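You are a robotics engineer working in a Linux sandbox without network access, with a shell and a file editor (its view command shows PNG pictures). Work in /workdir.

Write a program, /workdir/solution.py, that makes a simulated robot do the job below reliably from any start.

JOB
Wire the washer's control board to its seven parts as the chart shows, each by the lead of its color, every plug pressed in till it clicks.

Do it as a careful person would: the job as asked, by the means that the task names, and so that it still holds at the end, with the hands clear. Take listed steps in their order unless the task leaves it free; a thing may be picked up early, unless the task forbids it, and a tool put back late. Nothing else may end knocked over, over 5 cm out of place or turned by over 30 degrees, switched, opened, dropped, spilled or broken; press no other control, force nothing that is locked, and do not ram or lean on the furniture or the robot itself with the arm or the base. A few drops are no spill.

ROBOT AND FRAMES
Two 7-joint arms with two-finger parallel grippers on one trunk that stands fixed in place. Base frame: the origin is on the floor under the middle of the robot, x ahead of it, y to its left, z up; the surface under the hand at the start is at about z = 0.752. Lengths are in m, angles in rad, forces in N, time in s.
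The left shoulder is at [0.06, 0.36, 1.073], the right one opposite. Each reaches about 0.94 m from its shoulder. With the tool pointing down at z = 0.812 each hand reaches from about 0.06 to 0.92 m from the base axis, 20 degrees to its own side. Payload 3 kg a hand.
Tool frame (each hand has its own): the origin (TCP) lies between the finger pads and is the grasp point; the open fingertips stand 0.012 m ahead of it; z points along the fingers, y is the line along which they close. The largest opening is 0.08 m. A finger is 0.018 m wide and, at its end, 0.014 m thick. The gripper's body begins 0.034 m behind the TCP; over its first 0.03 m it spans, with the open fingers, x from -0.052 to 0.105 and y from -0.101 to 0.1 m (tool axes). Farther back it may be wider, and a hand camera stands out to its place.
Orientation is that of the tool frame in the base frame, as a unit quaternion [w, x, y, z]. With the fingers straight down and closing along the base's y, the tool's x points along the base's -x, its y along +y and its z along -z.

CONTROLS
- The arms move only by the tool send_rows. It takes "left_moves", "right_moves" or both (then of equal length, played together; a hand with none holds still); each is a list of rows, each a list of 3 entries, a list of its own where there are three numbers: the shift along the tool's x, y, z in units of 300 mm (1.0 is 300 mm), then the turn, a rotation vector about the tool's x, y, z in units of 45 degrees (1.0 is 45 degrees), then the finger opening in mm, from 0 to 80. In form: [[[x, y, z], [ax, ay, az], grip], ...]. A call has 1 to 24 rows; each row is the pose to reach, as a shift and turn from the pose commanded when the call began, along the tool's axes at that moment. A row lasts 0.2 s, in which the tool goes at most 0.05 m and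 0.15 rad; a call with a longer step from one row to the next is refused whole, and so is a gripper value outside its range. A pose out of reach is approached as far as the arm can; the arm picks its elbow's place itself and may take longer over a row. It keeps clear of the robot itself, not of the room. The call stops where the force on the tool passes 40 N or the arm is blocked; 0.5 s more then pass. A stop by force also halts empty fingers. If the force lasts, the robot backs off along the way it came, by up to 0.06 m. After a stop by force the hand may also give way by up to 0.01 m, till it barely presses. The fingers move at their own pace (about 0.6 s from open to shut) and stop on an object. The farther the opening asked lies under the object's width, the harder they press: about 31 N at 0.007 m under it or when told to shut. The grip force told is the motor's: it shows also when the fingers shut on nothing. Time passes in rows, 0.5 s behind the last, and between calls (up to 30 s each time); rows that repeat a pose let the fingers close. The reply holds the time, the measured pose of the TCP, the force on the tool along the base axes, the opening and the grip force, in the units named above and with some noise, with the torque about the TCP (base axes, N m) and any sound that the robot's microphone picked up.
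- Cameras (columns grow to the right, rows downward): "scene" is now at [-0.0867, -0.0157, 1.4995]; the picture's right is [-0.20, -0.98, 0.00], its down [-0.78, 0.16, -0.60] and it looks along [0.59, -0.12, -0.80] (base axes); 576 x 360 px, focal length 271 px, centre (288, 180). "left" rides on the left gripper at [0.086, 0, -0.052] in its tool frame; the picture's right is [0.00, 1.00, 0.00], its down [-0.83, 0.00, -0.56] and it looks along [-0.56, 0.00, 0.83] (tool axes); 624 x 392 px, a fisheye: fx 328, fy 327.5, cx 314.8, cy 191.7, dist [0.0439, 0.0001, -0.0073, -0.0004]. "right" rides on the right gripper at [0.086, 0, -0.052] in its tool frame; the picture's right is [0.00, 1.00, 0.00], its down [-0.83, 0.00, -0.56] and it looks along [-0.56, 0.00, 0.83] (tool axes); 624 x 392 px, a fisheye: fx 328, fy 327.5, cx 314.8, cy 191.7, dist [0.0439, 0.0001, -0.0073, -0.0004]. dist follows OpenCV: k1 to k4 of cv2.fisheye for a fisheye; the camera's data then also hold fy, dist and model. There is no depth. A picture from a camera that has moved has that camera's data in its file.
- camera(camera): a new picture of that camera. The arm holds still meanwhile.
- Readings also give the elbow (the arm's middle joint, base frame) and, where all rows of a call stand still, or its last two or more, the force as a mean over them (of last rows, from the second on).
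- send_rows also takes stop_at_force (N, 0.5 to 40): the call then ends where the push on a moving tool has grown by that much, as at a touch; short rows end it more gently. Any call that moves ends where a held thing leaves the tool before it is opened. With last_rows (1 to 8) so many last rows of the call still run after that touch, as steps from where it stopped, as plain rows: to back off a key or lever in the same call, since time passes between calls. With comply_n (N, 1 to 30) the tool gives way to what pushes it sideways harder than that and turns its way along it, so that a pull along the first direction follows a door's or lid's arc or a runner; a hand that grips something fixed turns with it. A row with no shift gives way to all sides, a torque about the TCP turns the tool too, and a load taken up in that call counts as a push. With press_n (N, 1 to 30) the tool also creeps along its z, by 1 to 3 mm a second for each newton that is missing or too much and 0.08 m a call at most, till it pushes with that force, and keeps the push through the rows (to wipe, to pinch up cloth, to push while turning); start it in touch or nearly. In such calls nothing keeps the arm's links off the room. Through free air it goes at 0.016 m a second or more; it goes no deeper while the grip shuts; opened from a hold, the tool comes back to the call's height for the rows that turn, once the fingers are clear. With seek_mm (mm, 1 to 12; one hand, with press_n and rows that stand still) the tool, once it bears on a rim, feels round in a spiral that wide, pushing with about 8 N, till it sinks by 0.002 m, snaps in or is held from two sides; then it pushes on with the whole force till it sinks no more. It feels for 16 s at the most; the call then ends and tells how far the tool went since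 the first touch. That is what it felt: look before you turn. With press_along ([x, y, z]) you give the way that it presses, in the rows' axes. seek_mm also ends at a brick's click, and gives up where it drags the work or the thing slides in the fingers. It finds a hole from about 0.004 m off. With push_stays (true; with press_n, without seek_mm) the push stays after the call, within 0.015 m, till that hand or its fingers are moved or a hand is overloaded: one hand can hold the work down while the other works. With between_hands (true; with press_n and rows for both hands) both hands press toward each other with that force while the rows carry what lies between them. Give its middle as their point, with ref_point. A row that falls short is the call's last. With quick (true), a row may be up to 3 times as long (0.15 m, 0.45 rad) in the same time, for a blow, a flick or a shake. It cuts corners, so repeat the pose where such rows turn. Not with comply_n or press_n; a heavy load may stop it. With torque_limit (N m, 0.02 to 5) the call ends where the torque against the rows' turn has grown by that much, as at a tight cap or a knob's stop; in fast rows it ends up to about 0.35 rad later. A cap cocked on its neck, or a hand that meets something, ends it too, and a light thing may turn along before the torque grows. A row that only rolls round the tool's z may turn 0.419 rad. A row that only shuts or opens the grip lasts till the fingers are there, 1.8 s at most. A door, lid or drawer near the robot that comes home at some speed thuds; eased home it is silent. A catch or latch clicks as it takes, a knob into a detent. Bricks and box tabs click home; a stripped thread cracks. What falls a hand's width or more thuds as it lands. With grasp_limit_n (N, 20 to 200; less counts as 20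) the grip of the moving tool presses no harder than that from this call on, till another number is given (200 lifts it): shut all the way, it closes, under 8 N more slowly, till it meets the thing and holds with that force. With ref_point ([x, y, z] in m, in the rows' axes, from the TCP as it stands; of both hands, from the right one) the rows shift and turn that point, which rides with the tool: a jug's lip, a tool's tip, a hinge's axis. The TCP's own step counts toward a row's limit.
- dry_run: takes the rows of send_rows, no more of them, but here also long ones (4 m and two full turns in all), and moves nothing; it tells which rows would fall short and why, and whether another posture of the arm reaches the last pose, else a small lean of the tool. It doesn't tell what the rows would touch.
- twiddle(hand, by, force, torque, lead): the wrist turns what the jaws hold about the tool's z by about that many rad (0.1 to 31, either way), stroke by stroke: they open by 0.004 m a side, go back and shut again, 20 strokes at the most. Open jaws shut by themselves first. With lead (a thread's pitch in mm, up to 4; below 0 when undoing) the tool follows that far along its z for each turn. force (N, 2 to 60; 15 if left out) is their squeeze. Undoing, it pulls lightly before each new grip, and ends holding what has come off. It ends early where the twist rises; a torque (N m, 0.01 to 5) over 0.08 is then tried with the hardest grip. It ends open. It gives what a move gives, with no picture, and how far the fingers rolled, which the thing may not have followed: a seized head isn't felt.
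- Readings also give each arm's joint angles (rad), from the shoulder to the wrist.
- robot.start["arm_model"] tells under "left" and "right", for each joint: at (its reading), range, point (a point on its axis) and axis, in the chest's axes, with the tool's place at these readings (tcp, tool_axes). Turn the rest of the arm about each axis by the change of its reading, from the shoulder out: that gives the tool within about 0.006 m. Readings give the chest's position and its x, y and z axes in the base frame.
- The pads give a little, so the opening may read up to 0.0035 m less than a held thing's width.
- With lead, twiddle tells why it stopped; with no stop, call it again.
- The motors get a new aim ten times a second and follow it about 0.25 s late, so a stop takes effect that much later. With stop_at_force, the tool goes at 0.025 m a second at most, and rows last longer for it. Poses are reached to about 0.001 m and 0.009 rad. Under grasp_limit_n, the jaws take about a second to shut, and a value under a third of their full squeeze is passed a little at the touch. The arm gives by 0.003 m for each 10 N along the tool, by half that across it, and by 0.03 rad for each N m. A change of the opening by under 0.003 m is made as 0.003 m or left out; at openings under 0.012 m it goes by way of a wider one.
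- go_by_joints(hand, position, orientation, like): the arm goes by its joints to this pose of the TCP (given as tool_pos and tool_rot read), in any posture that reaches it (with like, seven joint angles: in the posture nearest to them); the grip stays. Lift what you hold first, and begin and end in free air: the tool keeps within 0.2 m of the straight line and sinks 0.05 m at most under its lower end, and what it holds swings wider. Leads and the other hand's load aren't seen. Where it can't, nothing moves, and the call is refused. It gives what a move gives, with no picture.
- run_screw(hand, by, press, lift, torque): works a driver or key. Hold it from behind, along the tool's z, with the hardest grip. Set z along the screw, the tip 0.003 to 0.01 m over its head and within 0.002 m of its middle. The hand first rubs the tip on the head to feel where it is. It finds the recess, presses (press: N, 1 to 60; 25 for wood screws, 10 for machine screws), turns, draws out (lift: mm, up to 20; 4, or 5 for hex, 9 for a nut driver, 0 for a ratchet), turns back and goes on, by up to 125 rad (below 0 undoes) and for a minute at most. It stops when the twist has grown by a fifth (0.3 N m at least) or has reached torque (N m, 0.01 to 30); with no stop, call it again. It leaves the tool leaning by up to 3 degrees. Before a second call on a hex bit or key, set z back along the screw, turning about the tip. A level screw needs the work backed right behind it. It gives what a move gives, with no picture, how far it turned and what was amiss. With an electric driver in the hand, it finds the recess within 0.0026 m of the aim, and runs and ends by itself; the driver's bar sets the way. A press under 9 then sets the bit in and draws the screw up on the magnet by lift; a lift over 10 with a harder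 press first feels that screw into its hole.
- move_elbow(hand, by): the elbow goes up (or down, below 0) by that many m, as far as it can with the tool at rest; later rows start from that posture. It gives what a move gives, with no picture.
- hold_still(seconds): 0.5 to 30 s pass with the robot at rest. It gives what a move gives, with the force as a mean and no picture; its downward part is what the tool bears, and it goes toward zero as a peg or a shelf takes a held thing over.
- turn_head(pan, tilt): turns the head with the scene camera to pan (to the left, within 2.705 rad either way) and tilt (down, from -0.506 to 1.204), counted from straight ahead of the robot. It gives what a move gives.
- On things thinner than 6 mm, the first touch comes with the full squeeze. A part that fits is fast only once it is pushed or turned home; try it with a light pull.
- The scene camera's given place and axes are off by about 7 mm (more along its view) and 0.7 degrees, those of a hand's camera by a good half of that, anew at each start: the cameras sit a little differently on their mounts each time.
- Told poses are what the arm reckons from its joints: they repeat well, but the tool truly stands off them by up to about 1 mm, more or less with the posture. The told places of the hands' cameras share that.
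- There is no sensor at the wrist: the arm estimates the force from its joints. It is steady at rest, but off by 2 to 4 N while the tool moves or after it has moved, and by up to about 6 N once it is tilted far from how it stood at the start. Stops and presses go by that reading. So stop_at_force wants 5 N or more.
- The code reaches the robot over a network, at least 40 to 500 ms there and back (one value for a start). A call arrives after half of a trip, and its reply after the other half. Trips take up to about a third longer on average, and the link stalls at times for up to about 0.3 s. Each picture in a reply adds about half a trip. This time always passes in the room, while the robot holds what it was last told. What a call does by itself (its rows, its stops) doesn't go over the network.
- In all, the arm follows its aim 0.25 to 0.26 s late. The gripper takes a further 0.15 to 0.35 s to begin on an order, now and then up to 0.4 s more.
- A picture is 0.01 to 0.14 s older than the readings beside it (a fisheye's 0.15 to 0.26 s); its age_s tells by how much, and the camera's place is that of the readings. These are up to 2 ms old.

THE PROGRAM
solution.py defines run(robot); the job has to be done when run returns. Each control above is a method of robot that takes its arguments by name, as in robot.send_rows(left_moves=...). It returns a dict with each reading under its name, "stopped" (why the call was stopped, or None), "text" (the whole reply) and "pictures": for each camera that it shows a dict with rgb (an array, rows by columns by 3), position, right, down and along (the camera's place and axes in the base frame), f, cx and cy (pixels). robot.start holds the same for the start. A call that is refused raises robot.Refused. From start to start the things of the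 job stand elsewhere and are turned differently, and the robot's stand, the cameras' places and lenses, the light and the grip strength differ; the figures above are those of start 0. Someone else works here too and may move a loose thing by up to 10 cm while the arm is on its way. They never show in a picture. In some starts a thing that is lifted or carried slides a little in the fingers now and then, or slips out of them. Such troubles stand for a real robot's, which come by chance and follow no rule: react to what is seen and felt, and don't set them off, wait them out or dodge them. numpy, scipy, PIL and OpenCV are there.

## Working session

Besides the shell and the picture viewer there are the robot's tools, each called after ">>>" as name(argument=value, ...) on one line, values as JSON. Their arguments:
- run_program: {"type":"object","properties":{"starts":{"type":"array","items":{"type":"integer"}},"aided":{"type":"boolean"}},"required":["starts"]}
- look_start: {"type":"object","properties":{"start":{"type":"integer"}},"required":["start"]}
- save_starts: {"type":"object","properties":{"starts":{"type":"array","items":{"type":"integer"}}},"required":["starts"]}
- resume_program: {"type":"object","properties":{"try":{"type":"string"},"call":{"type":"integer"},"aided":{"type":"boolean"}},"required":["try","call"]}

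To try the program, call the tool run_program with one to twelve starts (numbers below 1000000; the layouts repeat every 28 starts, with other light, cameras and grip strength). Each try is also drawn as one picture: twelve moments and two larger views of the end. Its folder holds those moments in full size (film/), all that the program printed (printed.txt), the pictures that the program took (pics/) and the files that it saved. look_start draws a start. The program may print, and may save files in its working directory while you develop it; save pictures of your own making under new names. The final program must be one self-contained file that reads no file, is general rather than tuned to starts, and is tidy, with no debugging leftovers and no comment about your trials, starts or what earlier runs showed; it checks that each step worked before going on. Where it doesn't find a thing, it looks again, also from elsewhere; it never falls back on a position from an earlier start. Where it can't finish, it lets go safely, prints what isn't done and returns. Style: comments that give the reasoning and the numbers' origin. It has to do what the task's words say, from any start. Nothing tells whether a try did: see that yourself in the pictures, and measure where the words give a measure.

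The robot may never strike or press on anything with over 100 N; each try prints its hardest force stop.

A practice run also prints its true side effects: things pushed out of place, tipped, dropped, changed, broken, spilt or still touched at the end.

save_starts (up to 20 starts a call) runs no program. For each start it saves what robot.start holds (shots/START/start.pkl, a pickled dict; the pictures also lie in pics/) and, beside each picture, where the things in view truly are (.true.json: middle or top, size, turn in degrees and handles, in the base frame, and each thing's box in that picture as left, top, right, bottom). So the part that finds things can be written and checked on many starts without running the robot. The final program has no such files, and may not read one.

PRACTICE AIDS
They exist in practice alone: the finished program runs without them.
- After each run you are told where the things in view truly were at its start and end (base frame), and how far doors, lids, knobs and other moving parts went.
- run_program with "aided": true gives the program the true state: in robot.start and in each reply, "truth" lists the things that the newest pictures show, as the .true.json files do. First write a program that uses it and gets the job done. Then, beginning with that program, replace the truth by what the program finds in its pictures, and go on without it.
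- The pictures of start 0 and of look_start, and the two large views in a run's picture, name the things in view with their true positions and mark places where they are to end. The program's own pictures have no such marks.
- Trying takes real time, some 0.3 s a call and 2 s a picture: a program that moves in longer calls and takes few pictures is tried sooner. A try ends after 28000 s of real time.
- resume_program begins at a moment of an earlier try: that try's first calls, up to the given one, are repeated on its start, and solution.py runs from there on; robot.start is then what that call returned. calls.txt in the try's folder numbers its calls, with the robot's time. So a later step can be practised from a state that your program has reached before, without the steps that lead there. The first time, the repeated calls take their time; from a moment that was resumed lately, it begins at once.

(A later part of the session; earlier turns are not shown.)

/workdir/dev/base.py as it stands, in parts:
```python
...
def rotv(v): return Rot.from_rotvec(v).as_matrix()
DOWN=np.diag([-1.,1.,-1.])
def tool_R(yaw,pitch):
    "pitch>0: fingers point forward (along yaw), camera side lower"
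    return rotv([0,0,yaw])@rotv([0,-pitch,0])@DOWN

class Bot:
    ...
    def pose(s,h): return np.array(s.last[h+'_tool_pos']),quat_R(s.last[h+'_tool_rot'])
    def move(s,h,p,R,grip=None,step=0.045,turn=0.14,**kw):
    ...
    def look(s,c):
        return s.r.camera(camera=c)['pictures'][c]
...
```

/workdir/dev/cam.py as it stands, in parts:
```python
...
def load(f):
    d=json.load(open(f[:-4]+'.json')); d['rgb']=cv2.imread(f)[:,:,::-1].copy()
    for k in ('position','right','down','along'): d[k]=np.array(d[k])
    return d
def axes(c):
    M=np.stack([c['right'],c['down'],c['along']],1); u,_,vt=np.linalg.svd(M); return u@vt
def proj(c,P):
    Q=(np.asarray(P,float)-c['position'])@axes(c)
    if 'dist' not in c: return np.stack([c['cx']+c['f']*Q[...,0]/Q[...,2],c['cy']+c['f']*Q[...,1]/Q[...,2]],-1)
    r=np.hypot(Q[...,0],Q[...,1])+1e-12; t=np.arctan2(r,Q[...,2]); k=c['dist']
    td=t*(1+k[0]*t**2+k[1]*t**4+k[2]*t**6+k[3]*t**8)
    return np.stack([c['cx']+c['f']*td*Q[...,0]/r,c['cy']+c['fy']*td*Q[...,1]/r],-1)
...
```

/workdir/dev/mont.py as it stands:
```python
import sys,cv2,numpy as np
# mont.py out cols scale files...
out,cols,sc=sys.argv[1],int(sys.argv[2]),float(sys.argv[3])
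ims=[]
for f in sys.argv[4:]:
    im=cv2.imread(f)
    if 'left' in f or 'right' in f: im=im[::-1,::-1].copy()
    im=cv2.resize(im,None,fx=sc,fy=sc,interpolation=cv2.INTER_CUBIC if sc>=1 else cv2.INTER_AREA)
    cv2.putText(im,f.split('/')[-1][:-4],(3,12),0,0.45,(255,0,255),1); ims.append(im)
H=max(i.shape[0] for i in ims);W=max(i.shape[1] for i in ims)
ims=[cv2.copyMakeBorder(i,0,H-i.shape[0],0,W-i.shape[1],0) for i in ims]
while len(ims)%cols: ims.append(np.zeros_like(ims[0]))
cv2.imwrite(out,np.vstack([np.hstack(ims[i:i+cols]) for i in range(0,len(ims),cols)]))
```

View /workdir/v/a.png

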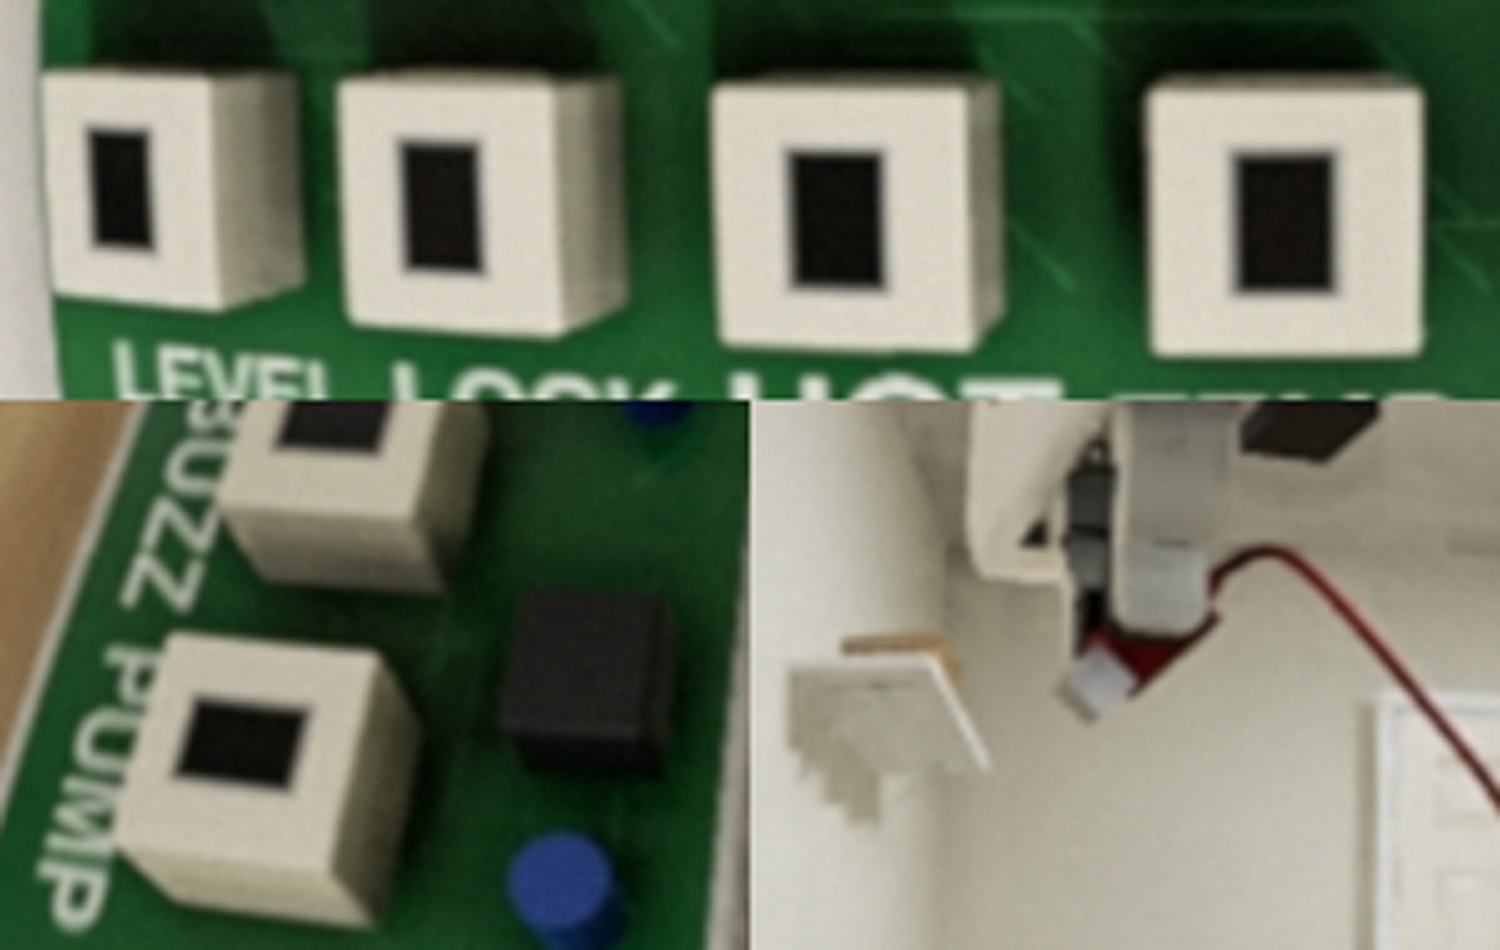

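```bash
cd /workdir; cat > dev/t2.py <<'EOF'
import sys; sys.path.insert(0,'dev')
from cam import *
from scipy.optimize import least_squares
from scipy.spatial.transform import Rotation as Rot
np.set_printoptions(precision=5,suppress=True,linewidth=150)
D='runs/005_start0/pics/'
cs=[load(D+n+'_right.png') for n in ['000','003','006','008','010','013','016']]
def corr(c,m):
    A=axes(c); d=dict(c); d['position']=c['position']+A@m[:3]; B=A@Rot.from_rotvec(m[3:6]).as_matrix()
    d['right'],d['down'],d['along']=B.T; return d
def socks(g):
    x,y,a,zb,zp,pb,pp,du,dv=g
    u=np.array([np.cos(a),np.sin(a),0]);v=np.array([-np.sin(a),np.cos(a),0])
    return np.array([[x,y,zb]+v*pb*(3-i) for i in range(7)]+[[x,y,zp]+u*du+v*(pp*(3-i)+dv) for i in range(7)])
def hole(c,P):
    s=np.arange(-24,25)*0.0004;X,Y=np.meshgrid(s,s,indexing='ij')
    for it in range(3):
        uv=proj(c,P+np.stack([X,Y,0*X],-1)).astype(np.float32)
        if uv.min()<0 or uv[...,0].max()>623 or uv[...,1].max()>391: return
        g=cv2.remap(c['rgb'],uv[...,0],uv[...,1],cv2.INTER_LINEAR).astype(float).mean(2)
        lo,hi=np.percentile(g,[5,75]); w=np.clip(((hi+lo)/2-g)/(hi-lo)*3+0.5,0,1)
        if hi-lo<60: return
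        P=P+[(w*X).sum()/w.sum(),(w*Y).sum()/w.sum(),0]
    if w[[0,-1]].max()>0.3 or w[:,[0,-1]].max()>0.3: return
    return proj(c,P),w.sum()*0.16
x=np.r_[np.zeros(6),0.4533,-0.099,0.003,0.777,0.797,0.0425,0.0625,0.1565,0]
for it in range(3):
    obs=[(k,i,h) for k,c in enumerate(cs) for i,P in enumerate(socks(x[6:])) if (h:=hole(corr(c,x[:6]),P)) is not None]
    def res(x):
        S=socks(x[6:]);cc=[corr(c,x[:6]) for c in cs]
        return np.concatenate([proj(cc[k],S[i])-h[0] for k,i,h in obs])
    r=least_squares(res,x,x_scale=0.001); x=r.x
    print(len(obs),np.sqrt(np.mean(r.fun**2)),x, np.median([h[1] for _,_,h in obs]))
print(np.sqrt(np.diag(np.linalg.inv(r.jac.T@r.jac)))*0.3)
for k in range(len(cs)):
    e=np.array([r.fun[2*j:2*j+2] for j,o in enumerate(obs) if o[0]==k]); print(k,len(e),e.mean(0),e.std(0))
np.save('dev/cal0.npy',x)
EOF
python3 dev/t2.py
```

```text
82 0.1684304247558293 [-0.00151 -0.00158  0.00178 -0.01062 -0.00044  0.00535  0.45491 -0.10021 -0.00286  0.77889  0.79851  0.04198  0.062    0.15507  0.00004] 114.92791733833673
82 0.1686020258247294 [-0.00151 -0.00158  0.00178 -0.01062 -0.00044  0.00536  0.45492 -0.10022 -0.00287  0.77889  0.79851  0.04197  0.062    0.15507  0.00004] 112.62191363013457
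82 0.16860383279022306 [-0.00151 -0.00158  0.00178 -0.01062 -0.00043  0.00536  0.45492 -0.10022 -0.00287  0.77889  0.79851  0.04197  0.062    0.15507  0.00004] 112.61678063178607
[0.00013 0.00012 0.00022 0.00046 0.00051 0.0006  0.00008 0.00007 0.00072 0.00013 0.00017 0.00004 0.00005 0.00012 0.00009]
0 11 [-0.05585  0.02385] [0.13581 0.03586]
1 14 [0.21815 0.0378 ] [0.07918 0.0986 ]
2 12 [ 0.04881 -0.24693] [0.12259 0.09707]
3 7 [-0.02478  0.20479] [0.12219 0.07688]
4 12 [-0.12306 -0.0194 ] [0.15406 0.08712]
5 13 [-0.14584 -0.05234] [0.11451 0.09698]
6 13 [0.06137 0.13509] [0.14707 0.14209]
```

```bash
cd /workdir
cat > dev/e3.py <<'EOF'
def rep(tag,o,h='right'):
    print(tag,o['time'],o[h+'_tool_pos'],o[h+'_wrist_force'],o[h+'_ft_torque'],o[h+'_grip_width'],'|',o['stopped'],'|',[l for l in o['text'].split('\n') if not l.startswith(('left','right','chest','head','time'))],{k:v for k,v in o.items() if 'sound' in k or 'heard' in k})
def run(robot):
    b=Bot(robot); t0=time.time()
    r=np.radians
    b.move('left',[0.42,0.16,0.93],tool_R(r(-90),r(35)))
    yaw=r(-65); c=np.array([np.cos(yaw),np.sin(yaw),0])
    P=np.array([0.507,-0.392,0.748])+0.012*c
    R=tool_R(yaw,r(-45))
    b.move('right',P+[0,0,0.06],R,grip=28)
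    b.move('right',P+[0,0,0.025],R)
    o=b.move('right',P+[0,0,0.0075],R,step=0.005)
    o=b.move('right',P+[0,0,0.0075],R,grip=0); rep('grip',o); b.look('right')
    p,R=b.pose('right')
    tip=R.T@(np.array([0.507,-0.392,0.748])-0.0185*c-p); n=R.T@-c
    print(tip,n)
    b.move('right',P+[0,0,0.15],R)
    R=tool_R(0,r(45))
    S=np.array([0.4549,-0.1002-0.084,0.779])
    b.move('right',S+[0,0,0.15],R)
    still=[[[0,0,0],[0,0,0],0]]*8
    for off in [(0,0),(0.003,0),(0,0.003),(-0.003,0)]:
        b.move('right',S+[off[0],off[1],0.01]-R@tip,R); b.look('right'); b.look('left')
        o=b.move('right',S+[off[0],off[1],-0.016]-R@tip,R,step=0.002,stop_at_force=6); rep('touch',o); b.look('right')
        o=robot.send_rows(right_moves=still,press_n=25,press_along=list(n),seek_mm=4); b.last=o; rep('seek',o)
        print('tip',b.pose('right')[0]+b.pose('right')[1]@tip-S)
        b.look('right'); b.look('left')
        p,_=b.pose('right')
        o=b.move('right',p+[0,0,0.025],R,step=0.002); rep('pull',o)
    print(time.time()-t0)
EOF
cat dev/base.py dev/e3.py > solution.py
```

```text
(no output)
```

>>> run_program(starts=[0])

```text
start 0: the program ran to its end; ended at 140 s after 66 calls; force stops 0; side effects: wb red lead a is still touched; picture: runs/007_start0/film.png
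truly, at the start (base frame, m): yellow lead middle [0.547, 0.31, 0.745]; yellow plug middle [0.547, 0.206, 0.748], turned -78.0 degrees; yellow plug middle [0.586, 0.215, 0.748], turned -138.0 degrees; red lead middle [0.578, -0.47, 0.743]; red plug middle [0.507, -0.392, 0.748], turned -65.0 degrees; red plug middle [0.544, -0.373, 0.748], turned -66.0 degrees; purple lead middle [0.377, -0.509, 0.743]; purple plug middle [0.342, -0.411, 0.748], turned -82.0 degrees; purple plug middle [0.383, -0.405, 0.748], turned -79.0 degrees; blue lead middle [0.355, 0.284, 0.743]; blue plug middle [0.365, 0.181, 0.748], turned -75.0 degrees; blue plug middle [0.405, 0.193, 0.748], turned -72.0 degrees; green lead middle [0.725, 0.278, 0.743]; green plug middle [0.656, 0.2, 0.748], turned -119.0 degrees; green plug middle [0.692, 0.179, 0.748], turned -123.0 degrees; orange lead middle [0.521, 0.31, 0.744]
truly, at the end (base frame, m): yellow lead middle [0.547, 0.31, 0.745]; yellow plug middle [0.547, 0.206, 0.748], turned -78.0 degrees; yellow plug middle [0.586, 0.215, 0.748], turned -138.0 degrees; red lead middle [0.529, -0.244, 0.856]; red plug middle [0.444, -0.188, 0.831], turned -2.0 degrees; red plug middle [0.551, -0.337, 0.754], turned -90.0 degrees; purple plug middle [0.342, -0.411, 0.748], turned -82.0 degrees; purple plug middle [0.383, -0.405, 0.748], turned -79.0 degrees; blue lead middle [0.355, 0.284, 0.743]; blue plug middle [0.365, 0.181, 0.748], turned -75.0 degrees; blue plug middle [0.405, 0.193, 0.748], turned -72.0 degrees; green lead middle [0.725, 0.278, 0.743]; green plug middle [0.656, 0.2, 0.748], turned -119.0 degrees; green plug middle [0.692, 0.179, 0.748], turned -123.0 degrees; orange lead middle [0.521, 0.31, 0.744]; orange plug middle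 [0.462, 0.227, 0.748], turned -76.0 degrees
grip 10.8 [0.5119, -0.4028, 0.7555] [-2.6, -1.4, -2.0] [0.25, 0.01, -0.09] 0.0155 | None | [] {}
[1.62148535e-02 9.69359303e-05 2.67394916e-02] [ 0.70845271 -0.00103825  0.70575752]
touch 52.6 [0.44, -0.1895, 0.8398] [-2.9, 0.8, -2.6] [-0.01, -0.23, -0.17] 0.0155 | None | [] {}
seek 66.3 [0.4386, -0.1898, 0.8361] [-3.2, 0.8, -2.6] [-0.03, -0.17, -0.14] 0.0155 | None | [] {}
tip [-0.0099173  -0.0075327   0.02654747]
pull 70.1 [0.4381, -0.1893, 0.8429] [-3.7, 0.7, -2.4] [-0.02, -0.25, 0.0] 0.0155 | None | [] {}
touch 77.2 [0.4395, -0.1886, 0.8392] [-3.3, 0.0, -2.1] [0.03, -0.28, 0.03] 0.0155 | None | [] {}
seek 91.0 [0.4391, -0.1894, 0.8346] [-2.1, 0.2, -1.9] [-0.13, -0.15, -0.01] 0.0155 | None | [] {}
tip [-0.00922682 -0.00719854  0.02509213]
pull 94.7 [0.4387, -0.1887, 0.8411] [-3.1, 0.1, -2.5] [0.04, -0.35, 0.01] 0.0155 | None | [] {}
touch 100.5 [0.4389, -0.1877, 0.8381] [-3.7, 0.3, -3.9] [0.22, -0.56, 0.0] 0.0155 | None | [] {}
seek 114.2 [0.4384, -0.1881, 0.8342] [-2.3, 0.6, -3.6] [0.05, -0.43, -0.06] 0.0155 | None | [] {}
tip [-0.00998508 -0.00588749  0.02467891]
pull 118.0 [0.4376, -0.1874, 0.8407] [-2.2, 0.3, -4.2] [0.04, -0.46, -0.08] 0.0155 | None | [] {}
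touch 121.9 [0.4374, -0.187, 0.8407] [-2.7, 0.3, -3.6] [0.0, -0.49, -0.12] 0.0155 | None | [] {}
seek 135.7 [0.4376, -0.1882, 0.8367] [-3.2, 0.5, -3.7] [0.03, -0.5, -0.1] 0.0155 | None | [] {}
tip [-0.01078247 -0.00592597  0.02717552]
pull 139.4 [0.4368, -0.1875, 0.843] [-3.2, 0.2, -3.0] [0.06, -0.42, -0.18] 0.0155 | None | [] {}
167.54685425758362
```

```bash
cd /workdir; cut -c1-330 runs/007_start0/calls.txt | head -24; ls runs/007_start0/pics | head -20;  python3 dev/mont.py v/a.png 2 1 $(ls runs/007_start0/pics/*.png | grep -v 000_ | head -3) runs/007_start0/film/05*
```

```text
1 3.2 s send_rows
2 6.2 s send_rows
3 7.4 s send_rows
4 9.1 s send_rows
5 10.8 s send_rows
6 11.3 s camera
7 13.4 s send_rows
8 17.3 s send_rows
9 18.8 s send_rows
10 19.3 s camera
11 20.1 s camera
12 21.9 s send_rows
13 23.7 s send_rows
14 25.6 s send_rows
15 27.1 s send_rows
16 28.7 s send_rows
17 30.3 s send_rows
18 31.9 s send_rows
19 33.6 s send_rows
20 35.1 s send_rows
21 36.7 s send_rows
22 38.3 s send_rows
23 40.0 s send_rows
24 41.6 s send_rows
000_left.json
000_left.png
000_right.json
000_right.png
000_scene.json
000_scene.png
007_right.json
007_right.png
013_right.json
013_right.png
014_left.json
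014_left.png
040_right.json
040_right.png
043_right.json
043_right.png
044_left.json
044_left.png
048_right.json
048_right.png
```

View /workdir/v/a.png

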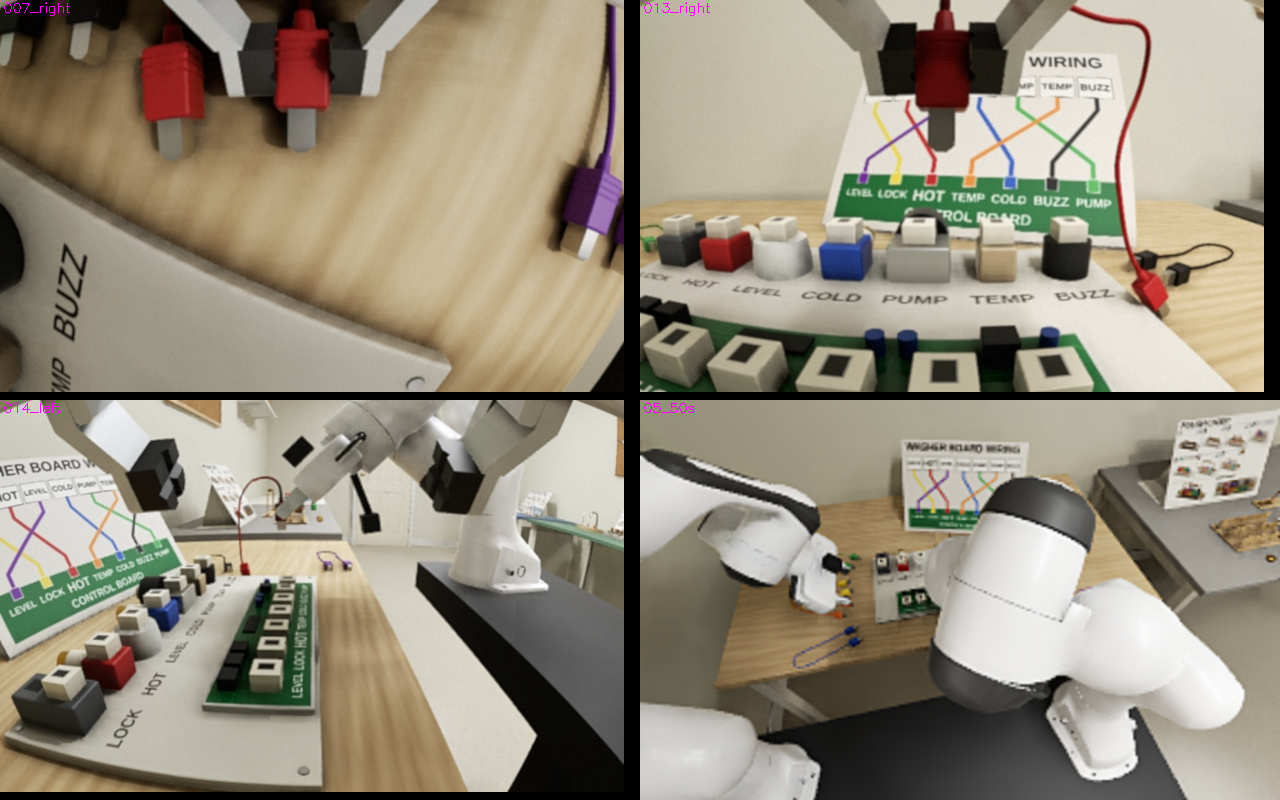

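```bash
cd /workdir; cat >> dev/base.py <<'EOF'

class Kin:
    def __init__(s,start,h):
        m=start['arm_model'][h]; s.at=np.array(m['at']); s.lim=np.array(m['range'])
        s.pt=np.array(m['point'])+start['chest position']; s.ax=np.array(m['axis']); s.ax/=np.linalg.norm(s.ax,axis=1)[:,None]
        s.tcp=np.array(m['tcp'])+start['chest position']; s.R=np.array(m['tool_axes']).T
        s.K=[np.cross(np.eye(3),a) for a in s.ax]
    def fk(s,q):
        R=np.eye(3);t=np.zeros(3);P=[];A=[]
        for i in range(7):
            P.append(R@s.pt[i]+t);A.append(R@s.ax[i])
            d=q[i]-s.at[i];K=s.K[i];Ri=np.eye(3)+np.sin(d)*K+(1-np.cos(d))*K@K
            t=t+R@(s.pt[i]-Ri@s.pt[i]);R=R@Ri
        return R@s.tcp+t,R@s.R,np.array(P),np.array(A)
    def ik(s,p,R,q,n=60,pull=0.0):
        q=np.array(q,float);mid=s.lim.mean(1);half=(s.lim[:,1]-s.lim[:,0])/2
        for it in range(n):
            p0,R0,P,A=s.fk(q);e=np.r_[p-p0,0.3*Rot.from_matrix(R@R0.T).as_rotvec()]
            J=np.vstack([np.cross(A,p0-P).T,0.3*A.T]);Ji=J.T@np.linalg.inv(J@J.T+1e-4*np.eye(6))
            m=half-abs(q-mid); g=-np.sign(q-mid)*np.clip(0.6-m,0,None)*pull*(it<n-8)
            dq=Ji@e+(np.eye(7)-Ji@J)@g;dq*=min(1,0.3/(abs(dq).max()+1e-9))
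            q=np.clip(q+dq,s.lim[:,0],s.lim[:,1])
        return q,np.linalg.norm(e),(half-abs(q-mid)).min()
EOF
cat > dev/t3.py <<'EOF'
import sys; sys.path.insert(0,'dev')
from base import *
np.set_printoptions(precision=2,suppress=True,linewidth=150)
st=pickle.load(open('shots/0/start.pkl','rb'));r=np.radians
K={h:Kin(st,h) for h in ('left','right')}
def t(h,p,R):
    q,e,m=K[h].ik(np.array(p),R,K[h].at,pull=0.5); return f'{m:5.2f}' if e<1e-3 else '  -- '
print(K['right'].ik(np.array([0.44,-0.185,0.81]),tool_R(0,r(45)),K['right'].at))
for pitch in (45,20,0):
  print('pitch',pitch,'right arm; y=',np.arange(-0.3,0.31,0.1))
  for x in (0.36,0.45,0.55,0.62,0.7,0.78):
    print(x,' '.join(t('right',[x,y,0.795],tool_R(0,r(pitch))) for y in np.arange(-0.3,0.31,0.1)))
for h,sg in (('left',-1),('right',1)):
  for roll in (0,90,180,270):
    print(h,roll,K[h].ik(np.array([0.45,0,1.0]),tool_R(sg*r(90),r(90))@rotv([0,0,r(roll)]),K[h].at,pull=0.5))
EOF
python3 dev/t3.py
```

```text
(array([-1.48, -0.87,  2.23,  2.88,  0.05, -0.58,  1.07]), np.float64(0.07488195298398626), np.float64(-2.220446049250313e-16))
pitch 45 right arm; y= [-0.3 -0.2 -0.1  0.   0.1  0.2  0.3]
0.36   --    --   0.10  0.38   --    --   0.07
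0.45   --    --   0.09  0.03  0.01   --   0.42
0.55   --   0.29  0.20  0.14  0.09  0.57  0.48
0.62   --    --   0.26  0.22  0.60  0.58  0.32
0.7   --   0.09  0.24  0.46  0.60  0.50   -- 
0.78  0.17  0.24  0.40  0.62  0.51   --    -- 
pitch 20 right arm; y= [-0.3 -0.2 -0.1  0.   0.1  0.2  0.3]
0.36   --   0.09  0.16  0.45  0.58  0.58  0.57
0.45  0.17  0.27  0.48  0.60  0.59  0.59  0.59
0.55  0.37  0.47  0.63  0.71  0.69  0.71  0.51
0.62  0.51  0.58  0.71  0.87  0.89  0.68   -- 
0.7  0.66  0.72  0.83  0.88  0.71   --    -- 
0.78  0.83  0.88  0.80  0.67  0.29   --    -- 
pitch 0 right arm; y= [-0.3 -0.2 -0.1  0.   0.1  0.2  0.3]
0.36  0.05  0.16  0.34  0.57  0.80  0.73  0.71
0.45  0.32  0.40  0.56  0.77  0.98  0.90  0.63
0.55  0.64  0.71  0.85  1.06  0.95  0.73   -- 
0.62  0.88  0.96  1.09  0.97  0.80  0.51   -- 
0.7  1.04  1.00  0.92  0.78  0.53   --    -- 
0.78  0.83  0.78  0.66  0.31   --    --    -- 
left 0 (array([ 0.13,  0.14,  0.28,  2.5 ,  1.92,  1.34, -2.68]), np.float64(2.0305604545346504e-16), np.float64(0.5374674901115855))
left 90 (array([-0.79,  1.45,  1.17,  2.16, -2.18, -0.45, -1.13]), np.float64(5.474783780672689e-16), np.float64(0.12799404758828126))
left 180 (array([0.05, 0.15, 0.37, 2.5 , 1.91, 1.33, 0.45]), np.float64(4.230193418252819e-16), np.float64(0.5384321662273295))
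left 270 (array([ 0.05,  0.15,  0.37,  2.5 ,  1.91,  1.33, -1.12]), np.float64(5.013560815720609e-16), np.float64(0.5382809949868146))
right 0 (array([ 1.06,  0.17, -0.65,  2.51,  1.98,  1.46, -2.64]), np.float64(4.1173592045263094e-16), np.float64(0.5283635907733477))
right 90 (array([ 0.46,  0.14, -0.05,  2.5 ,  1.94,  1.38, -1.1 ]), np.float64(5.631673454583311e-16), np.float64(0.534937923542985))
right 180 (array([0.22, 0.14, 0.19, 2.5 , 1.92, 1.35, 0.46]), np.float64(6.413818279262216e-16), np.float64(0.537028837509935))
right 270 (array([-0.05,  0.15,  0.47,  2.5 ,  1.91,  1.32,  2.02]), np.float64(5.379172307704763e-16), np.float64(0.05631224287878478))
```

```bash
cd /workdir
cat > dev/e4.py <<'EOF'
def rep(tag,o,h='right'):
    print(tag,o['time'],o[h+'_tool_pos'],o[h+'_wrist_force'],o[h+'_ft_torque'],o[h+'_grip_width'],'|',o['stopped'],'|',[l for l in o['text'].split('\n') if not l.startswith(('left','right','chest','head','time'))],{k:v for k,v in o.items() if 'sound' in k or 'heard' in k})
def run(robot):
    b=Bot(robot); t0=time.time()
    r=np.radians
    yaw=r(-65); c=np.array([np.cos(yaw),np.sin(yaw),0])
    P=np.array([0.507,-0.392,0.748])+0.012*c
    R=tool_R(yaw,r(-45))
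    b.move('right',P+[0,0,0.06],R,grip=28)
    b.move('right',P+[0,0,0.025],R)
    o=b.move('right',P+[0,0,0.0075],R,step=0.005)
    o=b.move('right',P+[0,0,0.0075],R,grip=0); rep('grip',o)
    p,R=b.pose('right')
    tip=R.T@(np.array([0.507,-0.392,0.748])-0.0185*c-p); n=R.T@-c
    b.move('right',P+[0,0,0.15],R)
    R=tool_R(r(-90),r(-45)); V=np.array([0.47,-0.3,1.02])
    b.move('right',V-R@tip,R); b.look('right')
    RH=tool_R(r(-90),r(90))@rotv([0,0,r(-90)])
    o=b.move('left',V+[0,0.12,0],RH,grip=34); rep('H far',o,'left'); b.look('left')
    o=b.move('left',V+[0,0.035,0],RH); rep('H near',o,'left'); b.look('left'); b.look('right'); b.look('scene')
    o=b.move('left',V,RH,step=0.01); rep('H at',o,'left'); b.look('left')
    o=b.move('left',V,RH,grip=0); rep('H shut',o,'left'); rep('T',o); b.look('left'); b.look('right')
    o=b.move('right',V-R@tip,R,grip=32); rep('T open',o)
    R=tool_R(r(-90),r(-90))
    o=b.move('right',V-[0,0.0285,0],R); rep('T turn',o); b.look('left'); b.look('right')
    o=b.move('right',V-[0,0.0285,0],R,grip=0); rep('T shut',o); rep('H',o,'left')
    o=b.move('left',V,RH,grip=34)
    o=b.move('left',V+[0,0.035,0],RH); b.look('left'); b.look('right')
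    o=b.move('left',V+[0,0.4,0],RH)
    b.move('left',[0.45,0.16,0.93],tool_R(r(-90),r(35)))
    tip=np.array([0,0,0.0285]); R=DOWN
    S=np.array([0.4549,-0.1002-0.084,0.779])
    b.move('right',S+[0,0,0.2],R)
    still=[[[0,0,0],[0,0,0],0]]*8
    for off in [(0,0),(0.003,0),(0,0.003)]:
        b.move('right',S+[off[0],off[1],0.006]-R@tip,R); b.look('right')
        o=b.move('right',S+[off[0],off[1],-0.016]-R@tip,R,step=0.002,stop_at_force=6); rep('touch',o)
        o=robot.send_rows(right_moves=still,press_n=25,seek_mm=4); b.last=o; rep('seek',o)
        print('tip',b.pose('right')[0]+b.pose('right')[1]@tip-S)
        b.look('right'); b.look('left')
        p,_=b.pose('right')
        o=b.move('right',p+[0,0,0.025],R,step=0.002); rep('pull',o)
    print(time.time()-t0)
EOF
cat dev/base.py dev/e4.py > solution.py
```

```text
(no output)
```

>>> run_program(starts=[0])

```text
start 0: the program ran to its end; ended at 96 s after 51 calls; force stops 0; side effects: wb red lead a is still touched; wb red lead is still touched; picture: runs/008_start0/film.png
truly, at the start (base frame, m): yellow lead middle [0.547, 0.31, 0.745]; yellow plug middle [0.547, 0.206, 0.748], turned -78.0 degrees; yellow plug middle [0.586, 0.215, 0.748], turned -138.0 degrees; red lead middle [0.578, -0.47, 0.743]; red plug middle [0.507, -0.392, 0.748], turned -65.0 degrees; red plug middle [0.544, -0.373, 0.748], turned -66.0 degrees; purple lead middle [0.377, -0.509, 0.743]; purple plug middle [0.342, -0.411, 0.748], turned -82.0 degrees; purple plug middle [0.383, -0.405, 0.748], turned -79.0 degrees; blue lead middle [0.355, 0.284, 0.743]; blue plug middle [0.365, 0.181, 0.748], turned -75.0 degrees; blue plug middle [0.405, 0.193, 0.748], turned -72.0 degrees; green lead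 middle [0.725, 0.278, 0.743]; green plug middle [0.656, 0.2, 0.748], turned -119.0 degrees; green plug middle [0.692, 0.179, 0.748], turned -123.0 degrees; orange lead middle [0.521, 0.31, 0.744]
truly, at the end (base frame, m): yellow lead middle [0.547, 0.31, 0.745]; yellow plug middle [0.547, 0.206, 0.748], turned -78.0 degrees; yellow plug middle [0.586, 0.215, 0.748], turned -138.0 degrees; red lead middle [0.462, -0.255, 0.789]; red plug middle [0.456, -0.184, 0.808], turned 0.0 degrees; red plug middle [0.549, -0.351, 0.749], turned 45.0 degrees; purple lead middle [0.377, -0.509, 0.743]; purple plug middle [0.342, -0.411, 0.748], turned -82.0 degrees; purple plug middle [0.383, -0.405, 0.748], turned -79.0 degrees; blue lead middle [0.355, 0.284, 0.743]; blue plug middle [0.365, 0.181, 0.748], turned -75.0 degrees; blue plug middle [0.405, 0.193, 0.748], turned -72.0 degrees; green lead middle [0.725, 0.278, 0.743]; green plug middle [0.656, 0.2, 0.748], turned -119.0 degrees; green plug middle [0.692, 0.179, 0.748], turned -123.0 degrees; orange lead middle [0.521, 0.31, 0.744]
-1.5, -2.3] [0.13, -0.19, -0.15] 0.016 | None | ['heard: pop'] {'heard': 'pop'}
STOPPED stopped in row 7 (right hand): the force on the tool changed by as much as was asked; the commanded pose now lies on the row's line, as far along as the tool got
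touch 69.6 [0.458, -0.1842, 0.8055] [-1.4, 0.4, -1.8] [0.03, -0.02, -0.02] 0.016 | stopped in row 7 (right hand): the force on the tool changed by as much as was asked; the commanded pose now lies on the row's line, as far along as the tool got | ["stopped in row 7 (right hand): the force on the tool changed by as much as was asked; the commanded pose now lies on the row's line, as far along as the tool got"] {}
seek 76.0 [0.4549, -0.1843, 0.792] [-1.7, -1.8, -0.7] [0.14, -0.15, 0.09] 0.016 | stopped in row 8 (right hand): it sank and bears again, or is held from two sides; the commanded pose is now the measured one | ['the right tool went since the first touch: [-0.003, -0.0004, -0.0132]', 'heard: snap', 'stopped in row 8 (right hand): it sank and bears again, or is held from two sides; the commanded pose is now the measured one'] {'heard': 'snap'}
tip [ 5.69998860e-05 -1.56999886e-04 -1.54998860e-02]
pull 80.9 [0.4551, -0.184, 0.8164] [-1.4, -1.0, -1.6] [0.01, -0.13, -0.14] 0.016 | None | ['heard: pop'] {'heard': 'pop'}
STOPPED stopped in row 8 (right hand): the force on the tool changed by as much as was asked; the commanded pose now lies on the row's line, as far along as the tool got
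touch 85.3 [0.4554, -0.1816, 0.8044] [-0.4, -2.2, -0.8] [0.25, -0.04, -0.06] 0.016 | stopped in row 8 (right hand): the force on the tool changed by as much as was asked; the commanded pose now lies on the row's line, as far along as the tool got | ["stopped in row 8 (right hand): the force on the tool changed by as much as was asked; the commanded pose now lies on the row's line, as far along as the tool got"] {}
seek 90.8 [0.4553, -0.1844, 0.7921] [-1.1, -0.6, -2.4] [0.03, 0.0, -0.09] 0.016 | stopped in row 8 (right hand): it sank and bears again, or is held from two sides; the commanded pose is now the measured one | ['the right tool went since the first touch: [0.0, -0.0027, -0.0125]', 'heard: snap', 'stopped in row 8 (right hand): it sank and bears again, or is held from two sides; the commanded pose is now the measured one'] {'heard': 'snap'}
tip [ 0.000571   -0.00020068 -0.01539949]
pull 96.0 [0.4556, -0.1845, 0.8163] [-1.4, 0.0, -1.4] [0.2, -0.23, -0.05] 0.016 | None | ['heard: pop'] {'heard': 'pop'}
197.3194615840912
```

```bash
cd /workdir; cut -c1-150 runs/008_start0/printed.txt | head -16;  python3 dev/mont.py v/a.png 3 1 $(ls runs/008_start0/pics/*.png | grep -v 000_ | head -15)
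```

```text
grip 7.7 [0.5123, -0.4032, 0.7561] [-3.9, -1.6, -0.7] [0.23, -0.27, -0.23] 0.0154 | None | [] {}
H far 15.6 [0.4704, -0.1793, 1.0204] [0.4, -2.3, -3.8] [-0.57, 0.49, 0.17] 0.0342 | None | [] {}
H near 18.1 [0.4691, -0.2646, 1.0194] [0.1, 0.3, -4.5] [-0.67, 0.25, 0.26] 0.0342 | None | [] {}
H at 22.1 [0.4699, -0.3011, 1.0201] [0.5, -1.0, -3.5] [-0.59, 0.45, 0.18] 0.0342 | None | [] {}
H shut 24.7 [0.4698, -0.3003, 1.02] [0.3, -1.6, -4.1] [-0.64, 0.23, 0.25] 0.0109 | None | [] {}
T 24.7 [0.4698, -0.3314, 1.0278] [-5.2, -0.7, -1.5] [0.34, -0.35, -0.25] 0.0154 | None | [] {}
T open 27.9 [0.4698, -0.3314, 1.0278] [-4.9, -1.0, -3.0] [0.31, -0.33, -0.24] 0.0324 | None | [] {}
T turn 30.2 [0.4707, -0.3281, 1.0199] [-7.3, -1.7, -4.0] [0.45, -0.13, -0.74] 0.0324 | None | [] {}
T shut 33.3 [0.4698, -0.328, 1.0199] [-7.2, -2.8, -4.4] [0.48, -0.19, -0.78] 0.016 | None | [] {}
H 33.3 [0.4699, -0.3001, 1.0199] [0.3, -1.8, -4.1] [-0.56, 0.32, 0.19] 0.0109 | None | [] {}
STOPPED stopped in row 7 (right hand): the force on the tool changed by as much as was asked; the commanded pose now lies on the row's line, as far al
touch 53.4 [0.4549, -0.1844, 0.8035] [-1.4, 0.4, -0.7] [0.2, -0.09, -0.04] 0.016 | stopped in row 7 (right hand): the force on the tool changed by as 
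seek 59.7 [0.4554, -0.1845, 0.7923] [-0.4, -0.4, -1.9] [0.19, 0.02, 0.05] 0.016 | stopped in row 8 (right hand): it sank and bears again, or is held f
tip [ 0.000728   -0.000414   -0.01519886]
pull 64.8 [0.4556, -0.1844, 0.8172] [-1.9, -1.5, -2.3] [0.13, -0.19, -0.15] 0.016 | None | ['heard: pop'] {'heard': 'pop'}
STOPPED stopped in row 7 (right hand): the force on the tool changed by as much as was asked; the commanded pose now lies on the row's line, as far al
```

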